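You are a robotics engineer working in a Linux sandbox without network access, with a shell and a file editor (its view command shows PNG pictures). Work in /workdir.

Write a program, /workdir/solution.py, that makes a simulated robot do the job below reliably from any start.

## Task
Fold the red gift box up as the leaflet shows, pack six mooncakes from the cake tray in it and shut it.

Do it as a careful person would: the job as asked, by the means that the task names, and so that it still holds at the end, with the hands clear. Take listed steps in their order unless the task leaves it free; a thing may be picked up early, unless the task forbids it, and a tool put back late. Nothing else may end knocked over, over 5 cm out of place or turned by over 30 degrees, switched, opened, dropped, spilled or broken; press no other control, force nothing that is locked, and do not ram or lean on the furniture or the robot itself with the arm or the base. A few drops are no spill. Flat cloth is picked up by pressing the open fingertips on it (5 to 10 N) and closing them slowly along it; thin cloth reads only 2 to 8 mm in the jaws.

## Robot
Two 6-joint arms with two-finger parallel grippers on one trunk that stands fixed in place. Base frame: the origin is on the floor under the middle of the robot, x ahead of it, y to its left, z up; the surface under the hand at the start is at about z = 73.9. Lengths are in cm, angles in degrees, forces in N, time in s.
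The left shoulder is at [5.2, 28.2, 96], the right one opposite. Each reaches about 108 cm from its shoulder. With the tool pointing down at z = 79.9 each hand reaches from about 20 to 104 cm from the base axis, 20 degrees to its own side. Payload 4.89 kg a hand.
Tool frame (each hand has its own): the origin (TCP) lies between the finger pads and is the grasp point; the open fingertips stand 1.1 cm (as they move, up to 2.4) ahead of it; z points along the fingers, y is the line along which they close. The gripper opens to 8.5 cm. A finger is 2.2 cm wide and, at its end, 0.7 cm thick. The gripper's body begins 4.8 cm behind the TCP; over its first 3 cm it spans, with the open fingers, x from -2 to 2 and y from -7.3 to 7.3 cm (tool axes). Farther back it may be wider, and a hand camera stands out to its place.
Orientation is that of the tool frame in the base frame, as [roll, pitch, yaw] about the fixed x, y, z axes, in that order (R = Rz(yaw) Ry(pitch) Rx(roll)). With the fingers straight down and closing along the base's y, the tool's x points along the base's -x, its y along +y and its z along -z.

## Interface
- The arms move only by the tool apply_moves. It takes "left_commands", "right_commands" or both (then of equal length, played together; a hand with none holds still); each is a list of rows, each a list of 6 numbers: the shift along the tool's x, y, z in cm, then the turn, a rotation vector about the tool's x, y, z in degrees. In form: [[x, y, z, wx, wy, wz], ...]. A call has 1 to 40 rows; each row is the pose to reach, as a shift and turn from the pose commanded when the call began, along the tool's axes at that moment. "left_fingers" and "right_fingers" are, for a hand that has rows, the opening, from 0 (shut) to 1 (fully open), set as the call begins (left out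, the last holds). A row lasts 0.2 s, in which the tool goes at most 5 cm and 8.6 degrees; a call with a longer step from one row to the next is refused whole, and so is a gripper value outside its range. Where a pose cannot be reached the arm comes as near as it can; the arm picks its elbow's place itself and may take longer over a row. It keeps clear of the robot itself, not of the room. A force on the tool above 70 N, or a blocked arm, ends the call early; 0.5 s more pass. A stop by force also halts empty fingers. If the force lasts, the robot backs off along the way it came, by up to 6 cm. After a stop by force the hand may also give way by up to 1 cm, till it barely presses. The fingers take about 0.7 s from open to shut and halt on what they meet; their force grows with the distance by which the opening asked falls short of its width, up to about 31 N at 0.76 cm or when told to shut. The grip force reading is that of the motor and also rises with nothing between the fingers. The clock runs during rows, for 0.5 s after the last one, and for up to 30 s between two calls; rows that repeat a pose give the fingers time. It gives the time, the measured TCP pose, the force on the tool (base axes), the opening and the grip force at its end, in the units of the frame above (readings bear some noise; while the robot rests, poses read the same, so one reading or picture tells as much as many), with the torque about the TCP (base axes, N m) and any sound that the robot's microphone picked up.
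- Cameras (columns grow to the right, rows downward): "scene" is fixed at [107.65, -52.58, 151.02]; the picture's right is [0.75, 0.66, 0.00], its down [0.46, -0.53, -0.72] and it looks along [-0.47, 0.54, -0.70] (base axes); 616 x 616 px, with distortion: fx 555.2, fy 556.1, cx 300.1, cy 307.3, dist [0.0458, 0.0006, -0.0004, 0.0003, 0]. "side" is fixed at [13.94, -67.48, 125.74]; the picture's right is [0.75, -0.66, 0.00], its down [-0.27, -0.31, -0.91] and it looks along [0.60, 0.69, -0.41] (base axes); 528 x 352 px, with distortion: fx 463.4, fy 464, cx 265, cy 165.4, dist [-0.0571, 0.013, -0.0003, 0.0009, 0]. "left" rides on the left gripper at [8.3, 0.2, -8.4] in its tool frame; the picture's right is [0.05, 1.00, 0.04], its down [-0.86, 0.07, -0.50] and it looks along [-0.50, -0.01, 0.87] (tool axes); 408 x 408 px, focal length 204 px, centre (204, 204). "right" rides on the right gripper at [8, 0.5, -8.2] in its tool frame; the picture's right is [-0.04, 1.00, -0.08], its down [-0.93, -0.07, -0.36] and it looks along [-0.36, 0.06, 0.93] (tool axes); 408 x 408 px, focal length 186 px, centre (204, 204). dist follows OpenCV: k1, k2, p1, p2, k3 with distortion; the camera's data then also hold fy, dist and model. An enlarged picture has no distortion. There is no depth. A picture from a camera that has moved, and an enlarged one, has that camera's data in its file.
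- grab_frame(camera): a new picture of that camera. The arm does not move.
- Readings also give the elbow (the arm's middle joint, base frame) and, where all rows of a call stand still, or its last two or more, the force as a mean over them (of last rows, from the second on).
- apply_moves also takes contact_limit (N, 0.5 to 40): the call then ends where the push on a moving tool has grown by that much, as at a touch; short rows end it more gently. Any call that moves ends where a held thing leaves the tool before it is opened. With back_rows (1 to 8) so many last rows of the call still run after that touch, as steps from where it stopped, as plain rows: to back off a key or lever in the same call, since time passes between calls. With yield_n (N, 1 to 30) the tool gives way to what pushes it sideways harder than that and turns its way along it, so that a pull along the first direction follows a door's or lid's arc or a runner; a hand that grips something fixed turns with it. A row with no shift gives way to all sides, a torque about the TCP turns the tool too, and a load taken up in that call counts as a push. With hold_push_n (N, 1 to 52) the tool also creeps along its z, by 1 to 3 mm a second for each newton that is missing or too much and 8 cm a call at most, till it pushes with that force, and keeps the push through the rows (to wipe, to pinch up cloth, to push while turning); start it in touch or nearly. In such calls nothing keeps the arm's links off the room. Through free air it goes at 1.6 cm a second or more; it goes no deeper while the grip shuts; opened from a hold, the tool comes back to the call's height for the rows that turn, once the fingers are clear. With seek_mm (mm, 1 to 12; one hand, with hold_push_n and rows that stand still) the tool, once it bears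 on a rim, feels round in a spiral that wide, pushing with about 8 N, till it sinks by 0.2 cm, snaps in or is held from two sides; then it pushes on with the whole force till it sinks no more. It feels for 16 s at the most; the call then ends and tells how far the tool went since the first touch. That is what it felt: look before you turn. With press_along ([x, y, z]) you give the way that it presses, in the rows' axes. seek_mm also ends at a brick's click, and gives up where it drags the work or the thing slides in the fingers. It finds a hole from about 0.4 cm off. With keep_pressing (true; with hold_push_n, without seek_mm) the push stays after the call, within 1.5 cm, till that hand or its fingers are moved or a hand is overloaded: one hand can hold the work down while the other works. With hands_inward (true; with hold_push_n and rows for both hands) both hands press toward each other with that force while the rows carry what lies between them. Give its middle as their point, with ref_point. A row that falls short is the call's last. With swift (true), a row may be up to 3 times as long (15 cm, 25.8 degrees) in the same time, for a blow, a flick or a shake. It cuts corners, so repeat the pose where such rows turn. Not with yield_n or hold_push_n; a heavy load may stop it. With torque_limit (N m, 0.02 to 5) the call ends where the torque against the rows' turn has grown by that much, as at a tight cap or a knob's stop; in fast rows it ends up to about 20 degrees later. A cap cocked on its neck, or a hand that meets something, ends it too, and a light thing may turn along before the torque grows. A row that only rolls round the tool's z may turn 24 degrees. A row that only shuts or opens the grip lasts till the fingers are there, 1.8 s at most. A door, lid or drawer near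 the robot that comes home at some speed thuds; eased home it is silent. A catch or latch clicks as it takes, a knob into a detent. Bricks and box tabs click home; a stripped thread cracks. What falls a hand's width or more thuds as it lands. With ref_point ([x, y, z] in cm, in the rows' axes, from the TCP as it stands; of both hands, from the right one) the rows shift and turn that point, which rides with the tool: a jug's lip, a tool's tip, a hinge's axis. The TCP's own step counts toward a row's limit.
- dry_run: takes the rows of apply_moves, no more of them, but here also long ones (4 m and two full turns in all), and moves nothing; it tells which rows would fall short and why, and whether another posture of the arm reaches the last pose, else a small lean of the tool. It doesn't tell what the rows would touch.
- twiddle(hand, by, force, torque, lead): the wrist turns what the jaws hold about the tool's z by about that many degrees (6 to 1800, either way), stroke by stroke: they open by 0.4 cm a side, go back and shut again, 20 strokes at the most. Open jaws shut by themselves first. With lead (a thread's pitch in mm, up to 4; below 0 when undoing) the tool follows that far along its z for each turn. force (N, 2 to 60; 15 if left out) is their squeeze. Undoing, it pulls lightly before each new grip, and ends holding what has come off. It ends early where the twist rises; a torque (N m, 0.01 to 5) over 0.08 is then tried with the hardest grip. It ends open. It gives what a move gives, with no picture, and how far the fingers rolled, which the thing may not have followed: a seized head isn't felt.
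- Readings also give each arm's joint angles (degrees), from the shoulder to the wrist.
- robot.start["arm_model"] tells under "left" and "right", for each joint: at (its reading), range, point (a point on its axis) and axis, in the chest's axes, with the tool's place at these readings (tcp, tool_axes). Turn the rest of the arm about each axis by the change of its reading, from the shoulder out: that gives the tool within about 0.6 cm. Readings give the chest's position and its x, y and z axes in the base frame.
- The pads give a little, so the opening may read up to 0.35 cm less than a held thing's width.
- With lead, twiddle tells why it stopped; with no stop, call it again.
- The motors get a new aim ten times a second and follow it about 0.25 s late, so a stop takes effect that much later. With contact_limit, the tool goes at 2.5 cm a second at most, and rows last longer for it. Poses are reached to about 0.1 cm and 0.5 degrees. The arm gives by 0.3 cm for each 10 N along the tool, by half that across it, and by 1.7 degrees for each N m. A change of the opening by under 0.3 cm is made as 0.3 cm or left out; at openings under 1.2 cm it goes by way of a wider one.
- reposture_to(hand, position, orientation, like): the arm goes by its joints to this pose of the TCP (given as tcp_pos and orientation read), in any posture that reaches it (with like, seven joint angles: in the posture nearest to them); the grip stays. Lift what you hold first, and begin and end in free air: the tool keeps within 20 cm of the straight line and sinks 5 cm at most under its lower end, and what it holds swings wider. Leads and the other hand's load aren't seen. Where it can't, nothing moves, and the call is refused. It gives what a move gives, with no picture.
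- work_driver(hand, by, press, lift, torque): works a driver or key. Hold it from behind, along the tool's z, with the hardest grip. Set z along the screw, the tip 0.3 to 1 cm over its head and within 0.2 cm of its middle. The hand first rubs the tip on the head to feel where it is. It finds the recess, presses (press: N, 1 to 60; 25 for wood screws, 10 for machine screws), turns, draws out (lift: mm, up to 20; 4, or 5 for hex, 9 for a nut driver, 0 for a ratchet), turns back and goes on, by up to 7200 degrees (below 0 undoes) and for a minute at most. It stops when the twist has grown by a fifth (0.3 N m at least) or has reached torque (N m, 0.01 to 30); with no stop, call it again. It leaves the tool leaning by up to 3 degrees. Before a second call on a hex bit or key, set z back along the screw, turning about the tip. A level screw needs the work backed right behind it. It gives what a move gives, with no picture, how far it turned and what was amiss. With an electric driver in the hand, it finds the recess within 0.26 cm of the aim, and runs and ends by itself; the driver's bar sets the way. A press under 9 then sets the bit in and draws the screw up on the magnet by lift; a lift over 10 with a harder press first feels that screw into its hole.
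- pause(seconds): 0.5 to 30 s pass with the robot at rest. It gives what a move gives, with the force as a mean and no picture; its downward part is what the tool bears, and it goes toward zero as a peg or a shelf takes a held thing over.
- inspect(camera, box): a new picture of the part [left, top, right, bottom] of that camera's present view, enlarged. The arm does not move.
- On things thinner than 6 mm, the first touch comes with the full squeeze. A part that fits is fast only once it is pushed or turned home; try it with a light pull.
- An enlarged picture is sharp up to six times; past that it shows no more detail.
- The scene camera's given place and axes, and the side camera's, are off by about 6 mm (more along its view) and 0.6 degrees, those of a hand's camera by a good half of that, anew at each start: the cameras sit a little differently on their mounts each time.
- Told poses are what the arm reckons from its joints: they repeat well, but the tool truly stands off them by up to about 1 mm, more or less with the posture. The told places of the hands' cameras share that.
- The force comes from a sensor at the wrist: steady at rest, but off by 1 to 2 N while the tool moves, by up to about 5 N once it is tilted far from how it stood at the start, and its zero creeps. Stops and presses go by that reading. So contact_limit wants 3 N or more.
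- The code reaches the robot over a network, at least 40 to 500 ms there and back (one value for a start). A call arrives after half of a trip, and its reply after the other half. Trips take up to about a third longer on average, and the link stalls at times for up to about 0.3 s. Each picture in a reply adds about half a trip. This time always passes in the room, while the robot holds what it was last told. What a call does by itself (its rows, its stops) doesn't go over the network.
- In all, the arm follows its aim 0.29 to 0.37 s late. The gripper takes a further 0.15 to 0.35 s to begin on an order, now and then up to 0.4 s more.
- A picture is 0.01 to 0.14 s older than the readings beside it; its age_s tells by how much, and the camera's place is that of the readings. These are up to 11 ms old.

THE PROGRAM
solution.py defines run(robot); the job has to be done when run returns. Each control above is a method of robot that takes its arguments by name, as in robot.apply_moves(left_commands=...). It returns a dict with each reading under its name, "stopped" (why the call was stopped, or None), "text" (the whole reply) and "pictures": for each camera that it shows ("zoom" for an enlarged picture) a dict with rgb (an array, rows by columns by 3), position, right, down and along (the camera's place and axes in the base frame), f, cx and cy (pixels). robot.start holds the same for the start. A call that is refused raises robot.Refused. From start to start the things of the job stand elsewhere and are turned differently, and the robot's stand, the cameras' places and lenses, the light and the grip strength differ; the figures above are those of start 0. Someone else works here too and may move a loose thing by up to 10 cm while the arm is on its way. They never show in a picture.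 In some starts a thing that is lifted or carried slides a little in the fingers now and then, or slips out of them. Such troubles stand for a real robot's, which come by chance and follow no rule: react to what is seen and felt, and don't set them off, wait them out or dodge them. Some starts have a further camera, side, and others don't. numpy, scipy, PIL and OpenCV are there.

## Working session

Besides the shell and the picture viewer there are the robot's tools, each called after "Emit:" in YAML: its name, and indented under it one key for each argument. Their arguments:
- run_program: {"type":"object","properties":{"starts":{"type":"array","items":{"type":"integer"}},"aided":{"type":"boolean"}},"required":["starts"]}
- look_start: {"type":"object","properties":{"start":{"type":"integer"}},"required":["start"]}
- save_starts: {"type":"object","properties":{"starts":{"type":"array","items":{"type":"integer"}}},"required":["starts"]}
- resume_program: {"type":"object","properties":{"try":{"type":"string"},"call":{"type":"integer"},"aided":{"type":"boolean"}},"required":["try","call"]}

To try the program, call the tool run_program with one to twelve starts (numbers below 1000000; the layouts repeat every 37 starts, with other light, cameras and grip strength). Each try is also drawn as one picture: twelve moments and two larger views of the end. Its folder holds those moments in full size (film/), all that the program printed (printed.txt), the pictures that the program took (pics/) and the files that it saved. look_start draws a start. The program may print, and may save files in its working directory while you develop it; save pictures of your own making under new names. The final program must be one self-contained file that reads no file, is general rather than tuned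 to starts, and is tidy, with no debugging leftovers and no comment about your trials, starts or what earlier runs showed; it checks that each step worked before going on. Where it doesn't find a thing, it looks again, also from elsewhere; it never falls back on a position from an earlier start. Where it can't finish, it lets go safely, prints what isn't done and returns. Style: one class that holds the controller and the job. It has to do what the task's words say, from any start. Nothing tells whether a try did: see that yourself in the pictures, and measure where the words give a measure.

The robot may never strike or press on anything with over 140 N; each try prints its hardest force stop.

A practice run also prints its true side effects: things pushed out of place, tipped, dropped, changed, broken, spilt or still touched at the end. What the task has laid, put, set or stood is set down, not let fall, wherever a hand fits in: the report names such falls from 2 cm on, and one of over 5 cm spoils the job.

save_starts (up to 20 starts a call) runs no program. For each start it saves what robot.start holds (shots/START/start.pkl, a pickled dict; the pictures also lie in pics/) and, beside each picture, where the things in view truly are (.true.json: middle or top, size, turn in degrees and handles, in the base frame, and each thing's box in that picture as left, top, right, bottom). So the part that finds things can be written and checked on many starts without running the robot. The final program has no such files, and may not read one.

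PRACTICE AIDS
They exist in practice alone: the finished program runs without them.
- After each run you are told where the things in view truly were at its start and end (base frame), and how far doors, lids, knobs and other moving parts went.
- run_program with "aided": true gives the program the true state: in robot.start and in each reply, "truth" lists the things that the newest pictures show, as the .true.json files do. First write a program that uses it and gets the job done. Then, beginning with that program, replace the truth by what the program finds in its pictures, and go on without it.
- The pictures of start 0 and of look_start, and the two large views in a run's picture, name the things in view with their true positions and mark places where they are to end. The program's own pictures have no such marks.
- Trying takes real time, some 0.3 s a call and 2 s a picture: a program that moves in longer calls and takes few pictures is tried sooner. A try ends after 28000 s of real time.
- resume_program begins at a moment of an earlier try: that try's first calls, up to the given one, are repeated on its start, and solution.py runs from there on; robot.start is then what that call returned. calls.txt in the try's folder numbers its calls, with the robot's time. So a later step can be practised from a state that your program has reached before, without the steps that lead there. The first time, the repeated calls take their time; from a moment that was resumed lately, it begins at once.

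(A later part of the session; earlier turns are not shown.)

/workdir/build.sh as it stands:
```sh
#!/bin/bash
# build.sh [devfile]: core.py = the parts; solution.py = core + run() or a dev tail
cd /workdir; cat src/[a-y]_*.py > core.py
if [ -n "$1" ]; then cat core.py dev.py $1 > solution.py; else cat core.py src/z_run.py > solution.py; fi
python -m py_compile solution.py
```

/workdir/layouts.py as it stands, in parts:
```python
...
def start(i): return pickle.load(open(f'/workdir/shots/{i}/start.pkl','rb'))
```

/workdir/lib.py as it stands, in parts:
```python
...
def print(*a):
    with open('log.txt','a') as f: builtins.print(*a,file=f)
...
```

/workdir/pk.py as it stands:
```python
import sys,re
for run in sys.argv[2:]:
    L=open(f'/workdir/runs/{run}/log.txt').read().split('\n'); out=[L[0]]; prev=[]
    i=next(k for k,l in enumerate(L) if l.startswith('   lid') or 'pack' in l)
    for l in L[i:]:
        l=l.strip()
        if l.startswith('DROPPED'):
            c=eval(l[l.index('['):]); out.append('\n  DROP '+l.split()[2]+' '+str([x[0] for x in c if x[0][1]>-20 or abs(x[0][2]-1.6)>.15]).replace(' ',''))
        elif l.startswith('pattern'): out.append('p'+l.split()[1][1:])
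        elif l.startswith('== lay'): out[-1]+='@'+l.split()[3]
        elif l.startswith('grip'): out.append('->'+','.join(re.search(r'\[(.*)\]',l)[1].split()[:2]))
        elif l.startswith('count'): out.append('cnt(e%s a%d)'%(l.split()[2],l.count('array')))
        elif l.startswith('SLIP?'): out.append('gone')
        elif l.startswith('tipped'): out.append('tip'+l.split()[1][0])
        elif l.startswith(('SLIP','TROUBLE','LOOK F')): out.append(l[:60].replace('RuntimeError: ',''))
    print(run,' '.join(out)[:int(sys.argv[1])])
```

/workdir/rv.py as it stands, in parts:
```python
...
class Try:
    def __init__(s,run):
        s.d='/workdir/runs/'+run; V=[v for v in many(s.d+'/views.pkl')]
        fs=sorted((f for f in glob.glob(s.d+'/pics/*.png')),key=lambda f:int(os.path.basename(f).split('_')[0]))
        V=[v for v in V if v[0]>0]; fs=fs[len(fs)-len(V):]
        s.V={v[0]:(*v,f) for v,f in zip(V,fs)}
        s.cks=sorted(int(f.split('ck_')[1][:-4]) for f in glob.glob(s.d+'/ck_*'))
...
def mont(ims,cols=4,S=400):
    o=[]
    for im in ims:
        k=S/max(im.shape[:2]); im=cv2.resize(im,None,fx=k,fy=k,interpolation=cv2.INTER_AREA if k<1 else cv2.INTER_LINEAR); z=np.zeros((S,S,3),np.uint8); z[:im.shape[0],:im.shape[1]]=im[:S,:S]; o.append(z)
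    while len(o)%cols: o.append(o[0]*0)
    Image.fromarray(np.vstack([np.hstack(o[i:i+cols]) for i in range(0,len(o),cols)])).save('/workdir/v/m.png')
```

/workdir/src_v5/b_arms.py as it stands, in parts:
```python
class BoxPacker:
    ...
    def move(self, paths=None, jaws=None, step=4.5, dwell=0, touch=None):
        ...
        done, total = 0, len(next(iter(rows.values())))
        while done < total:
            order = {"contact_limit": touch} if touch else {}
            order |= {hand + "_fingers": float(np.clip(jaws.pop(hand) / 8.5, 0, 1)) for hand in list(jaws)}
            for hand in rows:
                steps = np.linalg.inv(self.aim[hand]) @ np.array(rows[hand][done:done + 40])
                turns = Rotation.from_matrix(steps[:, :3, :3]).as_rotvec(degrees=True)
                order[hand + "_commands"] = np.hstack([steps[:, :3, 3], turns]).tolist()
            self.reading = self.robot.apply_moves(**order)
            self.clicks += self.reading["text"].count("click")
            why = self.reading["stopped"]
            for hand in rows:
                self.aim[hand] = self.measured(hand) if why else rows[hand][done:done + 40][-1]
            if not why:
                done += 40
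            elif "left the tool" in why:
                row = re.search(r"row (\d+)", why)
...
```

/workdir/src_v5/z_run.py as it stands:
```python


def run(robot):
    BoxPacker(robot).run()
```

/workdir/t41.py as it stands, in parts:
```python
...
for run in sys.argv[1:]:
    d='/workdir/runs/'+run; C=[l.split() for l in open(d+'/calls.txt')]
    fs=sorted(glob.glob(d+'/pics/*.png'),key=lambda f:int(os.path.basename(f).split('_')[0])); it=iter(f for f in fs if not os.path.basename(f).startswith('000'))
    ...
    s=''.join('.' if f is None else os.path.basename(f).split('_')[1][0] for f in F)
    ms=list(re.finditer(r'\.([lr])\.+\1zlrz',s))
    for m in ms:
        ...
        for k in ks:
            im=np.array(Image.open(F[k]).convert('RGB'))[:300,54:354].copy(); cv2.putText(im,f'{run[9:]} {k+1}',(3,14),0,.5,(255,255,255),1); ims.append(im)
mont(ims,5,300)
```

View /workdir/v/cakes.png

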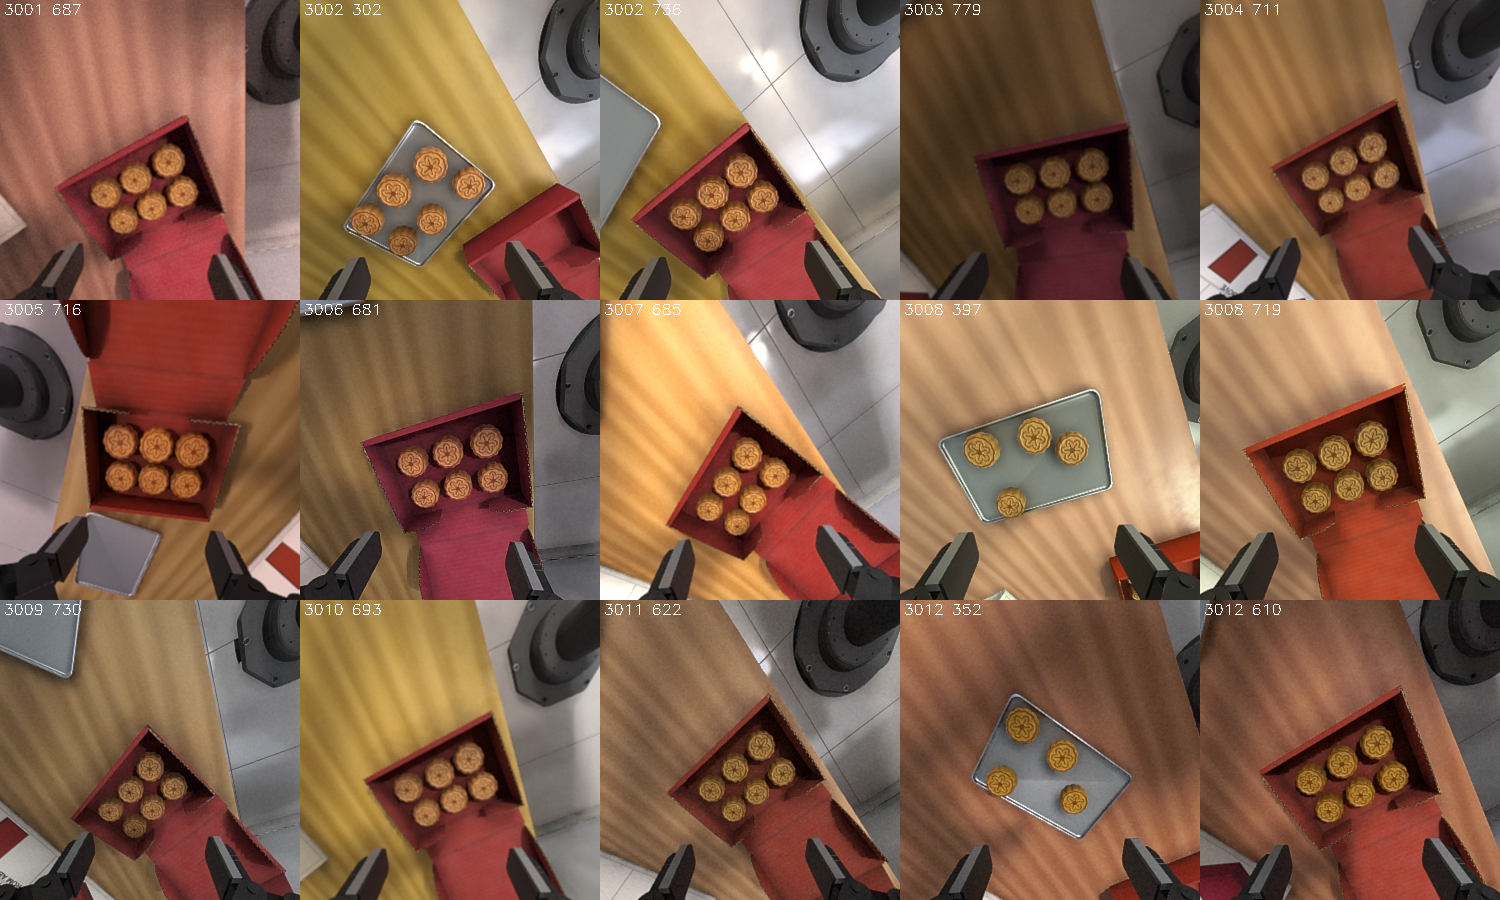

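View /workdir/v/ends.png

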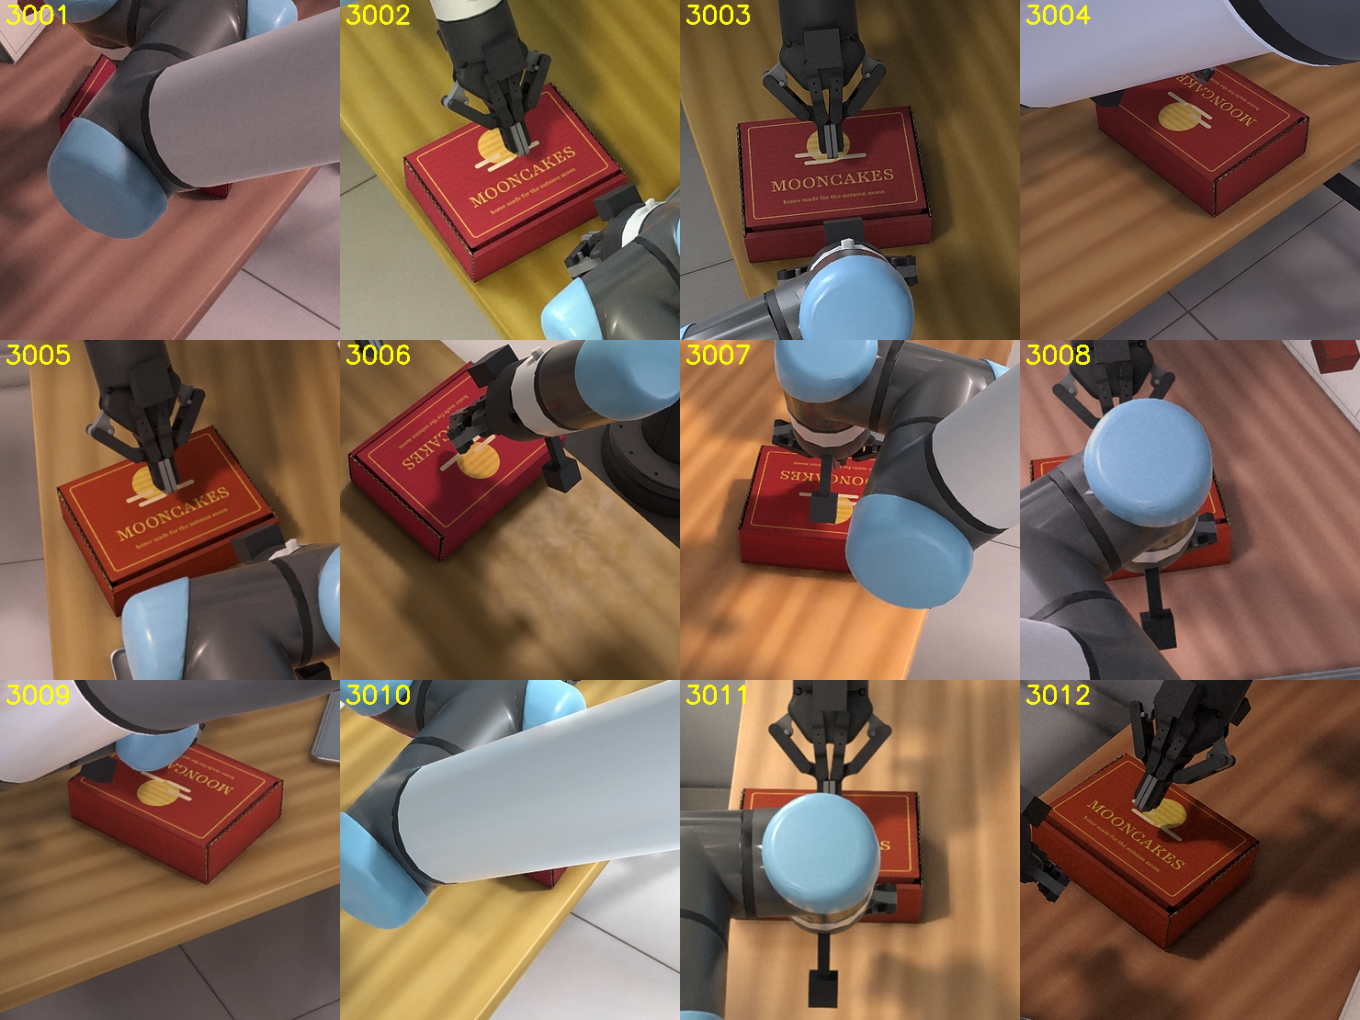

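```bash
cd /workdir && cat > t52.py <<'E'
from rv import *
ims=[]
for run in sys.argv[1:]:
    d='/workdir/runs/'+run; C=[l.split() for l in open(d+'/calls.txt')]
    fs=sorted(glob.glob(d+'/pics/*.png'),key=lambda f:int(os.path.basename(f).split('_')[0])); it=iter(f for f in fs if not os.path.basename(f).startswith('000'))
    F=[None if c[3] in('apply_moves','pause') else next(it,None) for c in C]
    s=''.join('.' if f is None else os.path.basename(f).split('_')[1][0] for f in F)
    m=re.search(r'\.([lr])\.+\1zlrz',s); print(run,m.start(),re.sub(r'\.{6,}',lambda x:f'({len(x[0])})',s[max(0,m.start()-150):m.start()]),'>>',s[m.start():m.end()+14])
    finds=[x.start()+1 for x in re.finditer(r'\.([lr])\.+\1z\.',s)]
    before=[k for k in range(m.start()) if F[k]]
    ks=([k for k in finds if k<m.start()][-1:] or [k for k in before if s[k]=='z'][-2:-1])+before[-2:]+[k for k in finds if k>m.start()][:1]
    for k in ks:
        im=np.array(Image.open(F[k]).convert('RGB')); im=cv2.resize(im,(320,320),interpolation=cv2.INTER_AREA); cv2.putText(im,f'{run[9:]} {k+1}',(3,14),0,.5,(255,255,255),1); ims.append(im)
mont(ims,4,320)
E
python t52.py 077_start3002 077_start3008 077_start3012; sed -n '/def choose/,$p' src/e_plan.py
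```

```text
077_start3002 292 (8)lrz.lrz(20)lrz.lrz(6)lrz.lrz(9)lrz.lrz(9)lrz.lrz(9)lrz.lrz(9)lrz..lrz..lrz.lr.lr.lrs.s.lrz(6)lrz >> .r.rzlrz.r.rz.r.r.....
077_start3008 387 r.r(66)lrz.r.r(66)lrz.r.r. >> .r.rzlrz.r.rz.r.r.....
077_start3012 342 ....lrz.lrz(9)lrz.lrz(9)lrz.r.rz.r.r(43)lrz.r.r(44)lrz.r.r. >> .r.rzlrz.r.rz.r.r.....
    def choose(self, stages):
        """The next step and the way to do it; the box is slid first if none can be done where it lies."""
        for slides in itertools.count():
            ratings = {name: self.rate_step(name, [self.place]) for name in stages[0]}
            name = max(ratings, key=lambda name: min(ratings[name][1][0], 0))
            (index,), (room,) = ratings[name]
            safe = self.overhang([self.place])[0] < 4 and not self.under_tray()
            move = self.better_place(stages) if slides < (6 if room < 0 else 0 if safe else 3) else None
            if move:
                self.slide(*move)
            elif room > -1:
                return name, self.ways[name][index]
            else:
                raise RuntimeError("there is no room to work on the " + name)
```

View /workdir/v/m.png

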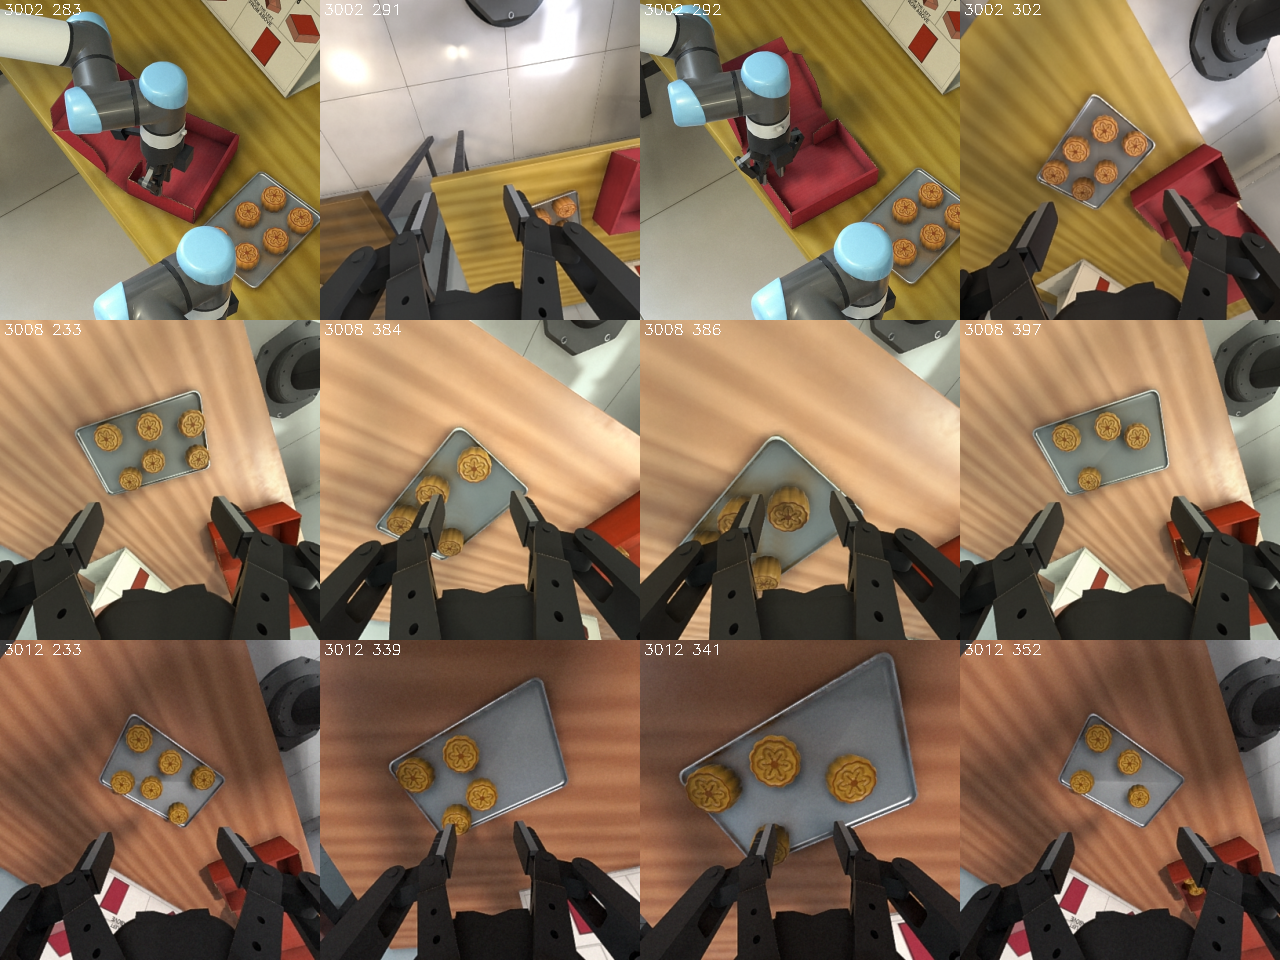

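```bash
cd /workdir && cat full.py; grep -l "SLIP$" runs/05*/log.txt; ./build.sh full.py
```

```text
def run(robot):
    Dev(Count(robot)).run()
runs/050_start21/log.txt
runs/050_start31/log.txt
runs/051_start64/log.txt
runs/051_start66/log.txt
runs/059_start1068/log.txt
```

Emit:
run_program:
  starts: [3002,1068,1012,64,31]
  aided: true

```text
start 3002: the program ran to its end; ended at 468 s after 308 calls; force stops 0; side effects: none; picture: runs/078_start3002/film.png
truly, at the start (base frame, cm): red gift box middle [80.3, 32.7, 73.5], turned 56.0 degrees; mooncake middle [80.0, -4.1, 75.1], turned -104.0 degrees; red gift box inside top [80.2, 32.8, 73.6], turned 56.0 degrees; mooncake middle [95.8, -7.9, 75.1], turned -27.0 degrees; mooncake middle [89.4, -9.4, 75.1], turned 49.0 degrees; mooncake middle [83.0, -9.5, 75.1], turned 160.0 degrees; mooncake middle [94.0, -1.7, 75.1], turned 123.0 degrees; mooncake middle [87.9, -2.3, 75.1], turned -134.0 degrees; red gift box lid middle [64.3, 43.4, 73.5], turned to -0.0 degrees (shut 90.0, open 0.0); red gift box back wall middle [72.1, 38.2, 73.5], turned to -0.0 degrees (shut 90.0, open 0.0); red gift box left lid wing middle [57.7, 34.3, 73.5], turned to 0.0 degrees (shut 90.0, open 0.0); red gift box left back ear middle [65.4, 28.0, 73.5], turned to 0.0 degrees (shut 90.0, open 0.0); red gift box right lid wing middle [70.2, 53.0, 73.5], turned to 0.0 degrees (shut 90.0, open 0.0); red gift box lid flap middle [56.8, 48.4, 73.5], turned to -0.0 degrees (shut 90.0, open 0.0); red gift box right back ear middle [79.0, 48.3, 73.5], turned to 0.0 degrees (shut 90.0, open 0.0); red gift box left side middle [73.5, 22.6, 73.5], turned to 0.0 degrees (shut 90.0, open 0.0)
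truly, at the end (base frame, cm): red gift box middle [81.2, 17.5, 73.5], turned 43.0 degrees; mooncake middle [80.0, -4.1, 75.1], turned -104.0 degrees; red gift box inside top [81.1, 17.6, 73.6], turned 43.0 degrees; mooncake middle [95.8, -7.9, 75.1], turned -27.0 degrees; mooncake middle [89.4, -9.4, 75.1], turned 49.0 degrees; mooncake middle [83.0, -9.5, 75.1], turned 160.0 degrees; mooncake middle [94.0, -1.7, 75.1], turned 123.0 degrees; mooncake middle [87.9, -2.3, 75.1], turned -134.0 degrees; red gift box lid flap middle [64.7, 35.1, 85.0], turned to 48.2 degrees (shut 90.0, open 0.0); red gift box right lid wing middle [76.3, 36.3, 81.4], turned to 90.5 degrees (shut 90.0, open 0.0); red gift box lid middle [69.1, 30.4, 79.5], turned to -0.2 degrees (shut 90.0, open 0.0); red gift box left lid wing middle [62.8, 23.6, 81.4], turned to 90.4 degrees (shut 90.0, open 0.0); red gift box back wall middle [74.7, 24.4, 74.8], turned to 29.7 degrees (shut 90.0, open 0.0); red gift box right back ear middle [81.5, 27.3, 76.1], turned to 91.5 degrees (shut 90.0, open 0.0); red gift box left back ear middle [71.5, 17.9, 76.1], turned to 91.8 degrees (shut 90.0, open 0.0); cake tray middle [88.5, -5.0, 73.9], turned 108.0 degrees
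truly, parts that move: red gift box lid turns from 90 (shut) to 0 (open) degrees: -0 at the start, -0.2 to 9.1 on the way, -0.2 at the end; red gift box back wall turns from 90 (shut) to 0 (open) degrees: -0 at the start, -0.5 to 29.7 on the way, 29.7 at the end; red gift box left lid wing turns from 90 (shut) to 0 (open) degrees: 0 at the start, 0 to 172 on the way, 90.4 at the end; red gift box left back ear turns from 90 (shut) to 0 (open) degrees: 0 at the start, -41.2 to 171.6 on the way, 91.8 at the end; red gift box right lid wing turns from 90 (shut) to 0 (open) degrees: 0 at the start, 0 to 172 on the way, 90.5 at the end; red gift box lid flap turns from 90 (shut) to 0 (open) degrees: -0 at the start, -0 to 157 on the way, 48.2 at the end; red gift box right back ear turns from 90 (shut) to 0 (open) degrees: 0 at the start, -40.8 to 170.8 on the way, 91.5 at the end; red gift box left side turns from 90 (shut) to 0 (open) degrees: 0 at the start, 0 to 155.2 on the way, 89.4 at the end
Not done, as there is no room to work on the lid. Still to fold: lid. Cakes still to pack: 6.

start 1068: the program ran to its end; ended at 1301 s after 825 calls; force stops 0; side effects: none; picture: runs/078_start1068/film.png
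truly, at the start (base frame, cm): red gift box middle [84.7, 20.2, 74.5], turned 35.0 degrees; mooncake middle [87.9, -17.0, 76.1], turned -22.0 degrees; red gift box inside top [84.6, 20.3, 74.6], turned 35.0 degrees; mooncake middle [84.6, -31.5, 76.1], turned -179.0 degrees; mooncake middle [92.3, -21.7, 76.1], turned 20.0 degrees; mooncake middle [79.0, -27.5, 76.1], turned 8.0 degrees; mooncake middle [88.4, -26.8, 76.1], turned -15.0 degrees; mooncake middle [82.8, -23.1, 76.1], turned 78.0 degrees; red gift box left back ear middle [69.1, 21.1, 74.5], turned to 0.0 degrees (shut 90.0, open 0.0); red gift box left side middle [74.7, 13.2, 74.5], turned to -0.0 degrees (shut 90.0, open 0.0); red gift box left lid wing middle [64.2, 29.7, 74.5], turned to 0.0 degrees (shut 90.0, open 0.0); red gift box left front ear middle [80.4, 5.1, 74.5], turned to -0.0 degrees (shut 90.0, open 0.0); red gift box back wall middle [79.0, 28.2, 74.5], turned to -0.0 degrees (shut 90.0, open 0.0); red gift box lid middle [73.6, 35.9, 74.5], turned to -0.0 degrees (shut 90.0, open 0.0); cake tray middle [85.3, -24.0, 75.0], turned 138.0 degrees; red gift box front wall middle [90.3, 12.1, 74.5], turned to -0.0 degrees (shut 90.0, open 0.0)
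truly, at the end (base frame, cm): red gift box middle [75.3, 7.9, 74.5], turned 5.0 degrees; mooncake middle [80.7, 11.1, 75.9], turned -17.0 degrees; red gift box inside top [75.3, 8.1, 74.6], turned 5.0 degrees; mooncake middle [81.1, 5.8, 75.9], turned 38.0 degrees; mooncake middle [75.0, 10.5, 75.9], turned 26.0 degrees; mooncake middle [75.6, 5.2, 75.9], turned 13.0 degrees; mooncake middle [69.8, 10.1, 75.9], turned -10.0 degrees; mooncake middle [70.3, 4.6, 75.9], turned -174.0 degrees; red gift box left back ear middle [67.8, 14.2, 77.1], turned to 90.9 degrees (shut 90.0, open 0.0); red gift box left front ear middle [69.3, 0.4, 77.1], turned to 89.6 degrees (shut 90.0, open 0.0); red gift box back wall middle [74.6, 15.2, 77.1], turned to 87.7 degrees (shut 90.0, open 0.0); cake tray middle [85.3, -24.0, 75.0], turned 138.0 degrees; red gift box wall top middle [76.0, 1.0, 79.7], turned to 90.4 degrees (shut 90.0, open 0.0); red gift box left lid wing middle [66.1, 7.2, 78.1], turned to 90.7 degrees (shut 90.0, open 0.0); red gift box left side middle [65.7, 7.0, 77.1], turned to 89.3 degrees (shut 90.0, open 0.0); red gift box front wall middle [76.0, 0.7, 77.1], turned to 89.5 degrees (shut 90.0, open 0.0)
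truly, parts that move: red gift box left back ear turns from 90 (shut) to 0 (open) degrees: 0 at the start, -39.7 to 171 on the way, 90.9 at the end; red gift box left side turns from 90 (shut) to 0 (open) degrees: -0 at the start, -0 to 154.7 on the way, 89.3 at the end; red gift box left lid wing turns from 90 (shut) to 0 (open) degrees: 0 at the start, 0 to 172 on the way, 90.7 at the end; red gift box left front ear turns from 90 (shut) to 0 (open) degrees: -0 at the start, -39.8 to 171.6 on the way, 89.6 at the end; red gift box back wall turns from 90 (shut) to 0 (open) degrees: -0 at the start, -0.7 to 90.5 on the way, 87.7 at the end; red gift box lid turns from 90 (shut) to 0 (open) degrees: -0 at the start, -0.2 to 89.4 on the way, 89.4 at the end; red gift box front wall turns from 90 (shut) to 0 (open) degrees: -0 at the start, -0 to 90.5 on the way, 89.5 at the end; red gift box right side turns from 90 (shut) to 0 (open) degrees: 0 at the start, 0 to 154.4 on the way, 89.3 at the end
The box is folded, packed with six mooncakes and shut.

start 1012: the program ran to its end; ended at 1165 s after 759 calls; force stops 0; side effects: none; picture: runs/078_start1012/film.png
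truly, at the start (base frame, cm): red gift box middle [70.9, 13.2, 74.7], turned -22.0 degrees; mooncake middle [83.4, -36.5, 76.3], turned -46.0 degrees; red gift box inside top [71.0, 13.3, 74.8], turned -22.0 degrees; mooncake middle [66.5, -26.6, 76.3], turned 130.0 degrees; mooncake middle [77.4, -38.9, 76.3], turned 105.0 degrees; mooncake middle [73.7, -33.1, 76.3], turned 100.0 degrees; mooncake middle [79.7, -28.7, 76.3], turned -40.0 degrees; mooncake middle [73.4, -24.0, 76.3], turned -12.0 degrees; red gift box left front ear middle [55.9, 8.6, 74.7], turned to -0.0 degrees (shut 90.0, open 0.0); red gift box left side middle [59.6, 17.8, 74.7], turned to -0.0 degrees (shut 90.0, open 0.0); red gift box front wall middle [67.3, 4.1, 74.7], turned to -0.0 degrees (shut 90.0, open 0.0); red gift box wall top middle [66.2, 1.5, 74.7], turned to -0.0 degrees (shut 90.0, open 0.0); red gift box inner wall middle [65.2, -1.1, 74.7], turned to -0.0 degrees (shut 90.0, open 0.0); red gift box left back ear middle [63.3, 26.8, 74.7], turned to 0.0 degrees (shut 90.0, open 0.0); red gift box back wall middle [74.6, 22.3, 74.7], turned to -0.0 degrees (shut 90.0, open 0.0); red gift box right front ear middle [78.5, -0.5, 74.7], turned to -0.0 degrees (shut 90.0, open 0.0)
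truly, at the end (base frame, cm): red gift box middle [69.3, 13.1, 74.7], turned -3.0 degrees; mooncake middle [75.1, 15.5, 76.1], turned -14.0 degrees; red gift box inside top [69.3, 13.2, 74.8], turned -3.0 degrees; mooncake middle [74.7, 10.0, 76.1], turned 127.0 degrees; mooncake middle [69.5, 15.7, 76.1], turned -43.0 degrees; mooncake middle [69.4, 10.4, 76.1], turned 97.0 degrees; mooncake middle [64.1, 15.9, 76.1], turned -109.0 degrees; mooncake middle [64.1, 10.5, 76.1], turned 117.0 degrees; red gift box left back ear middle [62.8, 20.4, 77.3], turned to 90.3 degrees (shut 90.0, open 0.0); cake tray middle [75.5, -31.2, 75.1], turned 34.0 degrees; red gift box back wall middle [69.6, 20.4, 77.3], turned to 87.6 degrees (shut 90.0, open 0.0); red gift box left lid wing middle [60.1, 13.7, 78.2], turned to 90.8 degrees (shut 90.0, open 0.0); red gift box left side middle [59.7, 13.6, 77.3], turned to 89.3 degrees (shut 90.0, open 0.0); red gift box left front ear middle [62.2, 6.4, 77.3], turned to 89.6 degrees (shut 90.0, open 0.0); red gift box lid middle [69.3, 13.7, 80.2], turned to 90.0 degrees (shut 90.0, open 0.0); red gift box wall top middle [68.9, 6.1, 79.9], turned to 91.4 degrees (shut 90.0, open 0.0)
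truly, parts that move: red gift box left front ear turns from 90 (shut) to 0 (open) degrees: -0 at the start, -47.7 to 170.6 on the way, 89.6 at the end; red gift box left side turns from 90 (shut) to 0 (open) degrees: -0 at the start, -0 to 156.8 on the way, 89.3 at the end; red gift box front wall turns from 90 (shut) to 0 (open) degrees: -0 at the start, -0 to 90.5 on the way, 89.5 at the end; red gift box wall top turns from 90 (shut) to 0 (open) degrees: -0 at the start, -0 to 102.3 on the way, 91.4 at the end; red gift box inner wall turns from 90 (shut) to 0 (open) degrees: -0 at the start, -0 to 106.9 on the way, 87.8 at the end; red gift box left back ear turns from 90 (shut) to 0 (open) degrees: 0 at the start, -47.6 to 170.1 on the way, 90.3 at the end; red gift box back wall turns from 90 (shut) to 0 (open) degrees: -0 at the start, -0.1 to 90.5 on the way, 87.6 at the end; red gift box right front ear turns from 90 (shut) to 0 (open) degrees: -0 at the start, -36.8 to 171.8 on the way, 89.6 at the end
The box is folded, packed with six mooncakes and shut.

start 64: the program ran to its end; ended at 1059 s after 681 calls; force stops 0; side effects: none; picture: runs/078_start64/film.png
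truly, at the start (base frame, cm): red gift box middle [78.5, 28.4, 74.0], turned -10.0 degrees; mooncake middle [87.3, 6.6, 75.6], turned 112.0 degrees; red gift box inside top [78.5, 28.5, 74.1], turned -10.0 degrees; mooncake middle [93.2, 6.8, 75.6], turned 86.0 degrees; mooncake middle [88.1, -2.6, 75.6], turned -84.0 degrees; mooncake middle [96.4, 2.0, 75.6], turned -61.0 degrees; mooncake middle [82.3, -1.9, 75.6], turned 69.0 degrees; mooncake middle [81.1, 4.3, 75.6], turned 61.0 degrees; red gift box left back ear middle [68.3, 40.2, 74.0], turned to 0.0 degrees (shut 90.0, open 0.0); red gift box left side middle [66.5, 30.6, 74.0], turned to 0.0 degrees (shut 90.0, open 0.0); red gift box back wall middle [80.2, 38.1, 74.0], turned to -0.0 degrees (shut 90.0, open 0.0); red gift box left lid wing middle [70.9, 49.7, 74.0], turned to 0.0 degrees (shut 90.0, open 0.0); red gift box lid middle [82.0, 47.3, 74.0], turned to 0.0 degrees (shut 90.0, open 0.0); red gift box left front ear middle [64.7, 20.9, 74.0], turned to -0.0 degrees (shut 90.0, open 0.0); red gift box front wall middle [76.7, 18.7, 74.0], turned to -0.0 degrees (shut 90.0, open 0.0); red gift box wall top middle [76.2, 15.9, 74.0], turned to -0.0 degrees (shut 90.0, open 0.0)
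truly, at the end (base frame, cm): red gift box middle [73.7, 18.8, 74.0], turned 0.0 degrees; mooncake middle [79.6, 21.5, 75.4], turned -1.0 degrees; red gift box inside top [73.7, 18.9, 74.1], turned 0.0 degrees; mooncake middle [79.3, 15.9, 75.4], turned 86.0 degrees; mooncake middle [73.9, 21.3, 75.4], turned -70.0 degrees; mooncake middle [73.8, 16.0, 75.4], turned 60.0 degrees; mooncake middle [68.4, 21.4, 75.4], turned 112.0 degrees; mooncake middle [68.6, 15.9, 75.4], turned 69.0 degrees; red gift box left back ear middle [66.9, 25.8, 76.6], turned to 90.2 degrees (shut 90.0, open 0.0); red gift box back wall middle [73.7, 26.1, 76.7], turned to 87.7 degrees (shut 90.0, open 0.0); red gift box left lid wing middle [64.5, 19.0, 77.4], turned to 90.7 degrees (shut 90.0, open 0.0); red gift box left side middle [64.1, 18.8, 76.7], turned to 89.5 degrees (shut 90.0, open 0.0); red gift box lid middle [73.7, 19.3, 79.4], turned to 90.7 degrees (shut 90.0, open 0.0); red gift box right back ear middle [80.6, 25.7, 76.6], turned to 90.2 degrees (shut 90.0, open 0.0); red gift box left front ear middle [67.0, 11.8, 76.7], turned to 89.6 degrees (shut 90.0, open 0.0); red gift box wall top middle [73.7, 11.8, 79.2], turned to 91.8 degrees (shut 90.0, open 0.0)
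truly, parts that move: red gift box left back ear turns from 90 (shut) to 0 (open) degrees: 0 at the start, -45.8 to 170.8 on the way, 90.2 at the end; red gift box left side turns from 90 (shut) to 0 (open) degrees: 0 at the start, 0 to 156.4 on the way, 89.5 at the end; red gift box back wall turns from 90 (shut) to 0 (open) degrees: -0 at the start, -0.8 to 90.5 on the way, 87.7 at the end; red gift box left lid wing turns from 90 (shut) to 0 (open) degrees: 0 at the start, 0 to 172 on the way, 90.7 at the end; red gift box lid turns from 90 (shut) to 0 (open) degrees: 0 at the start, -0.4 to 90.7 on the way, 90.7 at the end; red gift box left front ear turns from 90 (shut) to 0 (open) degrees: -0 at the start, -45.9 to 169.9 on the way, 89.6 at the end; red gift box front wall turns from 90 (shut) to 0 (open) degrees: -0 at the start, -0 to 90.5 on the way, 89.5 at the end; red gift box wall top turns from 90 (shut) to 0 (open) degrees: -0 at the start, -0 to 102.3 on the way, 91.8 at the end
The box is folded, packed with six mooncakes and shut.

start 31: the program ran to its end; ended at 1240 s after 780 calls; force stops 0; side effects: none; picture: runs/078_start31/film.png
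truly, at the start (base frame, cm): red gift box middle [78.4, 27.0, 74.5], turned 30.0 degrees; mooncake middle [77.7, -18.8, 76.1], turned -163.0 degrees; red gift box inside top [78.3, 27.1, 74.6], turned 30.0 degrees; mooncake middle [70.7, -18.5, 76.1], turned 157.0 degrees; mooncake middle [80.0, -11.8, 76.1], turned -94.0 degrees; mooncake middle [84.7, -20.4, 76.1], turned 130.0 degrees; mooncake middle [86.5, -13.5, 76.1], turned -42.0 degrees; mooncake middle [72.6, -13.2, 76.1], turned -63.0 degrees; red gift box left side middle [67.8, 20.9, 74.5], turned to 0.0 degrees (shut 90.0, open 0.0); red gift box left front ear middle [72.8, 12.3, 74.5], turned to -0.0 degrees (shut 90.0, open 0.0); red gift box left back ear middle [63.0, 29.4, 74.5], turned to 0.0 degrees (shut 90.0, open 0.0); cake tray middle [79.3, -16.2, 74.9], turned 90.0 degrees; red gift box front wall middle [83.3, 18.5, 74.5], turned to -0.0 degrees (shut 90.0, open 0.0); red gift box wall top middle [84.7, 16.0, 74.5], turned to -0.0 degrees (shut 90.0, open 0.0); red gift box back wall middle [73.5, 35.5, 74.5], turned to -0.0 degrees (shut 90.0, open 0.0); red gift box left lid wing middle [58.9, 38.4, 74.5], turned to 0.0 degrees (shut 90.0, open 0.0)
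truly, at the end (base frame, cm): red gift box middle [65.7, 20.8, 74.5], turned 11.0 degrees; mooncake middle [70.6, 24.5, 75.9], turned -67.0 degrees; red gift box inside top [65.7, 20.9, 74.6], turned 11.0 degrees; mooncake middle [71.7, 19.2, 75.9], turned -98.0 degrees; mooncake middle [65.3, 23.4, 75.9], turned 154.0 degrees; mooncake middle [66.3, 18.1, 75.9], turned -46.0 degrees; mooncake middle [60.0, 22.4, 75.9], turned -167.0 degrees; mooncake middle [60.9, 17.1, 75.9], turned 126.0 degrees; red gift box left back ear middle [57.7, 26.3, 77.1], turned to 91.0 degrees (shut 90.0, open 0.0); red gift box back wall middle [64.4, 28.0, 77.1], turned to 87.7 degrees (shut 90.0, open 0.0); red gift box left lid wing middle [56.6, 19.2, 77.9], turned to 91.0 degrees (shut 90.0, open 0.0); red gift box left side middle [56.3, 19.0, 77.1], turned to 89.8 degrees (shut 90.0, open 0.0); red gift box right back ear middle [71.2, 28.9, 77.1], turned to 91.2 degrees (shut 90.0, open 0.0); red gift box lid middle [65.6, 21.4, 79.9], turned to 90.3 degrees (shut 90.0, open 0.0); cake tray middle [79.3, -16.2, 74.9], turned 90.0 degrees; red gift box right lid wing middle [74.8, 22.6, 77.9], turned to 90.8 degrees (shut 90.0, open 0.0)
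truly, parts that move: red gift box left side turns from 90 (shut) to 0 (open) degrees: 0 at the start, 0 to 157.1 on the way, 89.8 at the end; red gift box left front ear turns from 90 (shut) to 0 (open) degrees: -0 at the start, -48.8 to 170.9 on the way, 89.6 at the end; red gift box left back ear turns from 90 (shut) to 0 (open) degrees: 0 at the start, -48.8 to 169.9 on the way, 91 at the end; red gift box front wall turns from 90 (shut) to 0 (open) degrees: -0 at the start, -0 to 90.5 on the way, 89.5 at the end; red gift box wall top turns from 90 (shut) to 0 (open) degrees: -0 at the start, -0 to 97.1 on the way, 94 at the end; red gift box back wall turns from 90 (shut) to 0 (open) degrees: -0 at the start, -0.1 to 90.5 on the way, 87.7 at the end; red gift box left lid wing turns from 90 (shut) to 0 (open) degrees: 0 at the start, 0 to 172 on the way, 91 at the end; red gift box right side turns from 90 (shut) to 0 (open) degrees: 0 at the start, 0 to 154.2 on the way, 89.8 at the end
The box is folded, packed with six mooncakes and shut.
```

```bash
cd /workdir && cp final_v5.py solution.py; python pk.py 700 $(cd runs; ls -d 078_*) | cut -c1-700; grep -E "TROUBLE|slide|chart|^   (lid|back wall|flap|near|far|front|inner)" runs/078_start3002/log.txt | cut -c1-150; sed -n '/def rate(/,/def choose/p' src/e_plan.py
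```

```text
078_start1012    calib [ 70.88  13.32 -21.94] [[207, 210], [73, 73], [167, 168], [196, 198]] ->5.4,2.8@291 ->5.4,-2.6@354 ->0.,2.8@419 ->0.,-2.6@488 ->-5.4,2.8@565 SLIP cnt(e2 a0) p.084 p.084 ->-5.4,2.8@636 p.079 p.056 ->-5.4,-2.6@727 cnt(e0 a0)
078_start1068    calib [84.43 20.39 35.56] [[143, 145], [74, 75], [181, 185], [188, 199]] ->5.4,2.8@324 ->5.4,-2.6@423 ->0.,2.8@504 ->0.,-2.6@597 ->-5.4,2.8@680 ->-5.4,-2.6@793 cnt(e0 a0)
chart 73.42 [ 0.99  0.11 67.27] [88.41 -5.77] {'scene': array([-0.52,  0.61, -1.4 ,  0.23,  0.28, -0.46]), 'right': array([-0.13,  0.18,  0.2 , -0.3 ,
   slide [80.33 32.73 56.47] -> [77.33 22.73 56.47] left 0 False
   near side [('r', [0.0, -0.0, -0.0]), ('l', [-30.0, -0.0, 15.0])] [1.02]
   far side [('l', [0.0, -0.0, -0.0]), ('r', [15.0, -15.0, -30.0])] [0.92]
   near front ear [('r', [90.0, -0.0, -10.0]), ('l', [-90.0, -0.0, 22.0])] [1.17]
   near back ear [('l', [-90.0, -0.0, 30.0]), ('r', [90.0, -0.0, -15.0])] [1.28]
   slide [77.86 22.97 53.58] -> [ 77.86  22.97 -16.42] left 2.8 False
   far front ear [('r', [90.0, -0.0, -30.0]), ('l', [-90.0, -0.0, 15.0])] [0.98]
   far back ear [('l', [-90.0, -0.0, -0.0]), ('r', [90.0, -0.0, -38.0])] [0.51]
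   front wall [('r', [90.0, -0.0, -0.0]), ('l', [0.0, -0.0, 15.0])] [0.48]
   inner wall [('r', [0.0, -15.0, -35.0]), ('l', [-90.0, -0.0, 20.0])] [2.]
   slide [ 77.84  23.49 -17.01] -> [80.84 17.49 42.99] left 2.8 False
   near wing [('r', [0.0, -0.0, -0.0]), ('l', [-30.0, -0.0, 15.0])] [2.]
   far wing [('l', [0.0, -0.0, -0.0]), ('r', [-60.0, -15.0, -45.0])] [0.87]
   flap [('l', [-90.0, -0.0, -0.0]), ('r', [-0.0, -15.0, -30.0])] [0.68]
   back wall [('l', [0.0, -0.0, 25.0]), ('r', [0.0, -22.0, -0.0])] [2.]
   TROUBLE 257 RuntimeError: there is no room to work on the lid
   TROUBLE 262 RuntimeError: there is no room to work on the lid
chart 73.42 [ 0.99  0.11 67.29] [88.41 -5.8 ] {'scene': array([-0.52,  0.61, -1.4 ,  0.23,  0.28, -0.46]), 'right': array([-0.13,  0.18,  0.2 , -0.3 ,
   TROUBLE 279 RuntimeError: there is no room to work on the lid
   TROUBLE 284 RuntimeError: there is no room to work on the lid
chart 73.42 [ 0.99  0.11 67.26] [88.37 -5.82] {'scene': array([-0.52,  0.61, -1.4 ,  0.23,  0.28, -0.46]), 'right': array([-0.13,  0.18,  0.2 , -0.3 ,
   TROUBLE 301 RuntimeError: there is no room to work on the lid
   TROUBLE 306 RuntimeError: there is no room to work on the lid
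    def rate(self, ways, places):
        """For each place of the box, the index of the best of the ways and the room that it leaves, up to 2 cm."""
        frames = self.box_frame(places)
        choice, best = np.zeros(len(places), int), np.full(len(places), -9.0)
        for index, parts in enumerate(ways):
            open_ = np.flatnonzero(best < 0.7)
            if len(open_) == 0:
                break
            room = np.minimum(2, self.clearance(parts, frames[open_]).min(1))
            for part in parts:
                tip = carry(part.poses[0], finger_length(0) * Z)
                inland = self.inland(frames[open_] @ np.append(tip, 1))
                if tip[2] < 1:  # a pressing tip needs the table under it; a hooking one must not meet the table's edge
                    room = np.minimum(room, inland - 1.5 if tip[2] > 0.1 else np.abs(inland + 1.7) - 1.7)
            better = room > best[open_] + 0.1
            choice[open_[better]], best[open_[better]] = index, room[better]
        return choice, best

    def packing_ways(self):
        """The ways to the empty slots for the hands that reach all over the tray."""
        reach = {hand: np.linalg.norm(self.tray - SHOULDERS[hand][:2]) for hand in HANDS}
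        hands = [hand for hand in sorted(HANDS, key=reach.get) if reach[hand] <= max(91, min(reach.values()))]
        return [[Part(hand, 5, [on_cake(slot, slot_yaw(slot), lean) for slot in self.slots])]
                for hand in hands for lean in CAKE_LEANS]

    def rate_step(self, name, places):
        """Rates the ways to do a step.

        The raised lid needs the whole floor on the table, and it is shut where the cakes can be packed too.
        """
        if name not in self.ways:
            self.ways[name] = self.list_ways(name)
        choice, room = self.rate(self.ways[name], places)
        if name in ("back wall", "lid"):
            room = np.minimum(room, -self.overhang(places) - (0 if name == "lid" else 0.5))
        if name == "lid" and self.slots:
            room = np.minimum(room, self.rate(self.packing_ways(), places)[1])
        return choice, room

    def placed(self, points, places):
        """Where points of the box frame lie, for each place of the box."""
        frames = self.box_frame(places)
        return points @ frames[:, :3, :3].transpose(0, 2, 1) + frames[:, None, :3, 3]

    def overhang(self, places):
        """How far the floor, or the root of the open lid, stands out over the table's edge."""
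        return -np.min(self.inland(self.placed(np.vstack([PANELS["floor"][3], 16 * Y]), places)), 1)

    def under_tray(self):
        """Whether the tray touches the card or rests on it."""
        rim = carry(self.box_frame(), self.box_points(self.angles))
        return np.any((self.elbow_room(rim) < 0.4) & (np.linalg.norm(rim[:, :2] - self.tray, axis=1) < 17))

    def handles(self):
        """The ways for one hand to take the box along: by a wall if one stands, else by pressing on the floor."""
        sides = [sx for end, sx in (("near", -1), ("far", 1)) if self.angles[end + " side"] > 70]
        hands = ["left"] if self.under_tray() else HANDS
        if sides:
            return [[Part(hand, 2.8, on_side(sx, 0.1 * OUTWARD[hand], lean * OUTWARD[hand], 3.2))]
                    for lean in (0, 25, 40) for sx in sides for hand in hands]
        return [[Part(hand, 0, [pressing((0, y), 0, (-back, aside * OUTWARD[hand]))])]
                for y, back, aside in ((2, 0, 0), (2, 20, 0), (8, 20, 20)) for hand in hands]

    def better_place(self, stages):
        """A place within one slide from which most of the coming steps can be done, and the way to slide there."""
        handles = self.handles()
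        turns = np.arange(-120, 121, 10) if handles[0][0].opening else [0]
        places = self.place + np.array(list(itertools.product(np.arange(-21, 22, 1.5), np.arange(-30, 31, 2), turns)))
        places = places[(self.overhang(places) < 3) & (np.abs(places[:, 2] - 10) < 75)]
        rim = self.box_points(self.angles)[::3]
        leeway = np.minimum(self.elbow_room(carry(self.box_frame(), rim)) - 0.4, 1)
        for share in np.linspace(1, 0.1, 10):
            between = self.place + share * (places - self.place)
            clear = np.all(self.elbow_room(self.placed(rim, between)) > (1 if share == 1 else leeway), 1)
            places = places[clear & (self.overhang(between) < 5)]
        usable = [way for way in handles if self.rate([way], [self.place])[1][0] > 0]
        choice, room = self.rate(usable, places)
        effort = np.linalg.norm((places - self.place) * [1, 1, 0.3], axis=1) / 25 + np.maximum(self.overhang(places) + 0.5, 0) / 2
        merit = np.where(room > 0, -effort, -np.inf)
        alive = np.flatnonzero(room > 0)
        for stage in stages:
            if len(alive):
                rooms = np.array([self.rate_step(name, places[alive])[1] for name in stage])
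                merit[alive] += np.sum((rooms > 0.3) * (5 + np.minimum(rooms, 0.8)), 0)
                alive = alive[rooms.min(0) > 0.3]
        if not np.any(merit > 0):
            return None
        return places[merit.argmax()], usable[choice[merit.argmax()]][0]

    def choose(self, stages):Traceback (most recent call last):
  File "/workdir/pk.py", line 4, in <module>
    i=next(k for k,l in enumerate(L) if l.startswith('   lid') or 'pack' in l)
StopIteration
```

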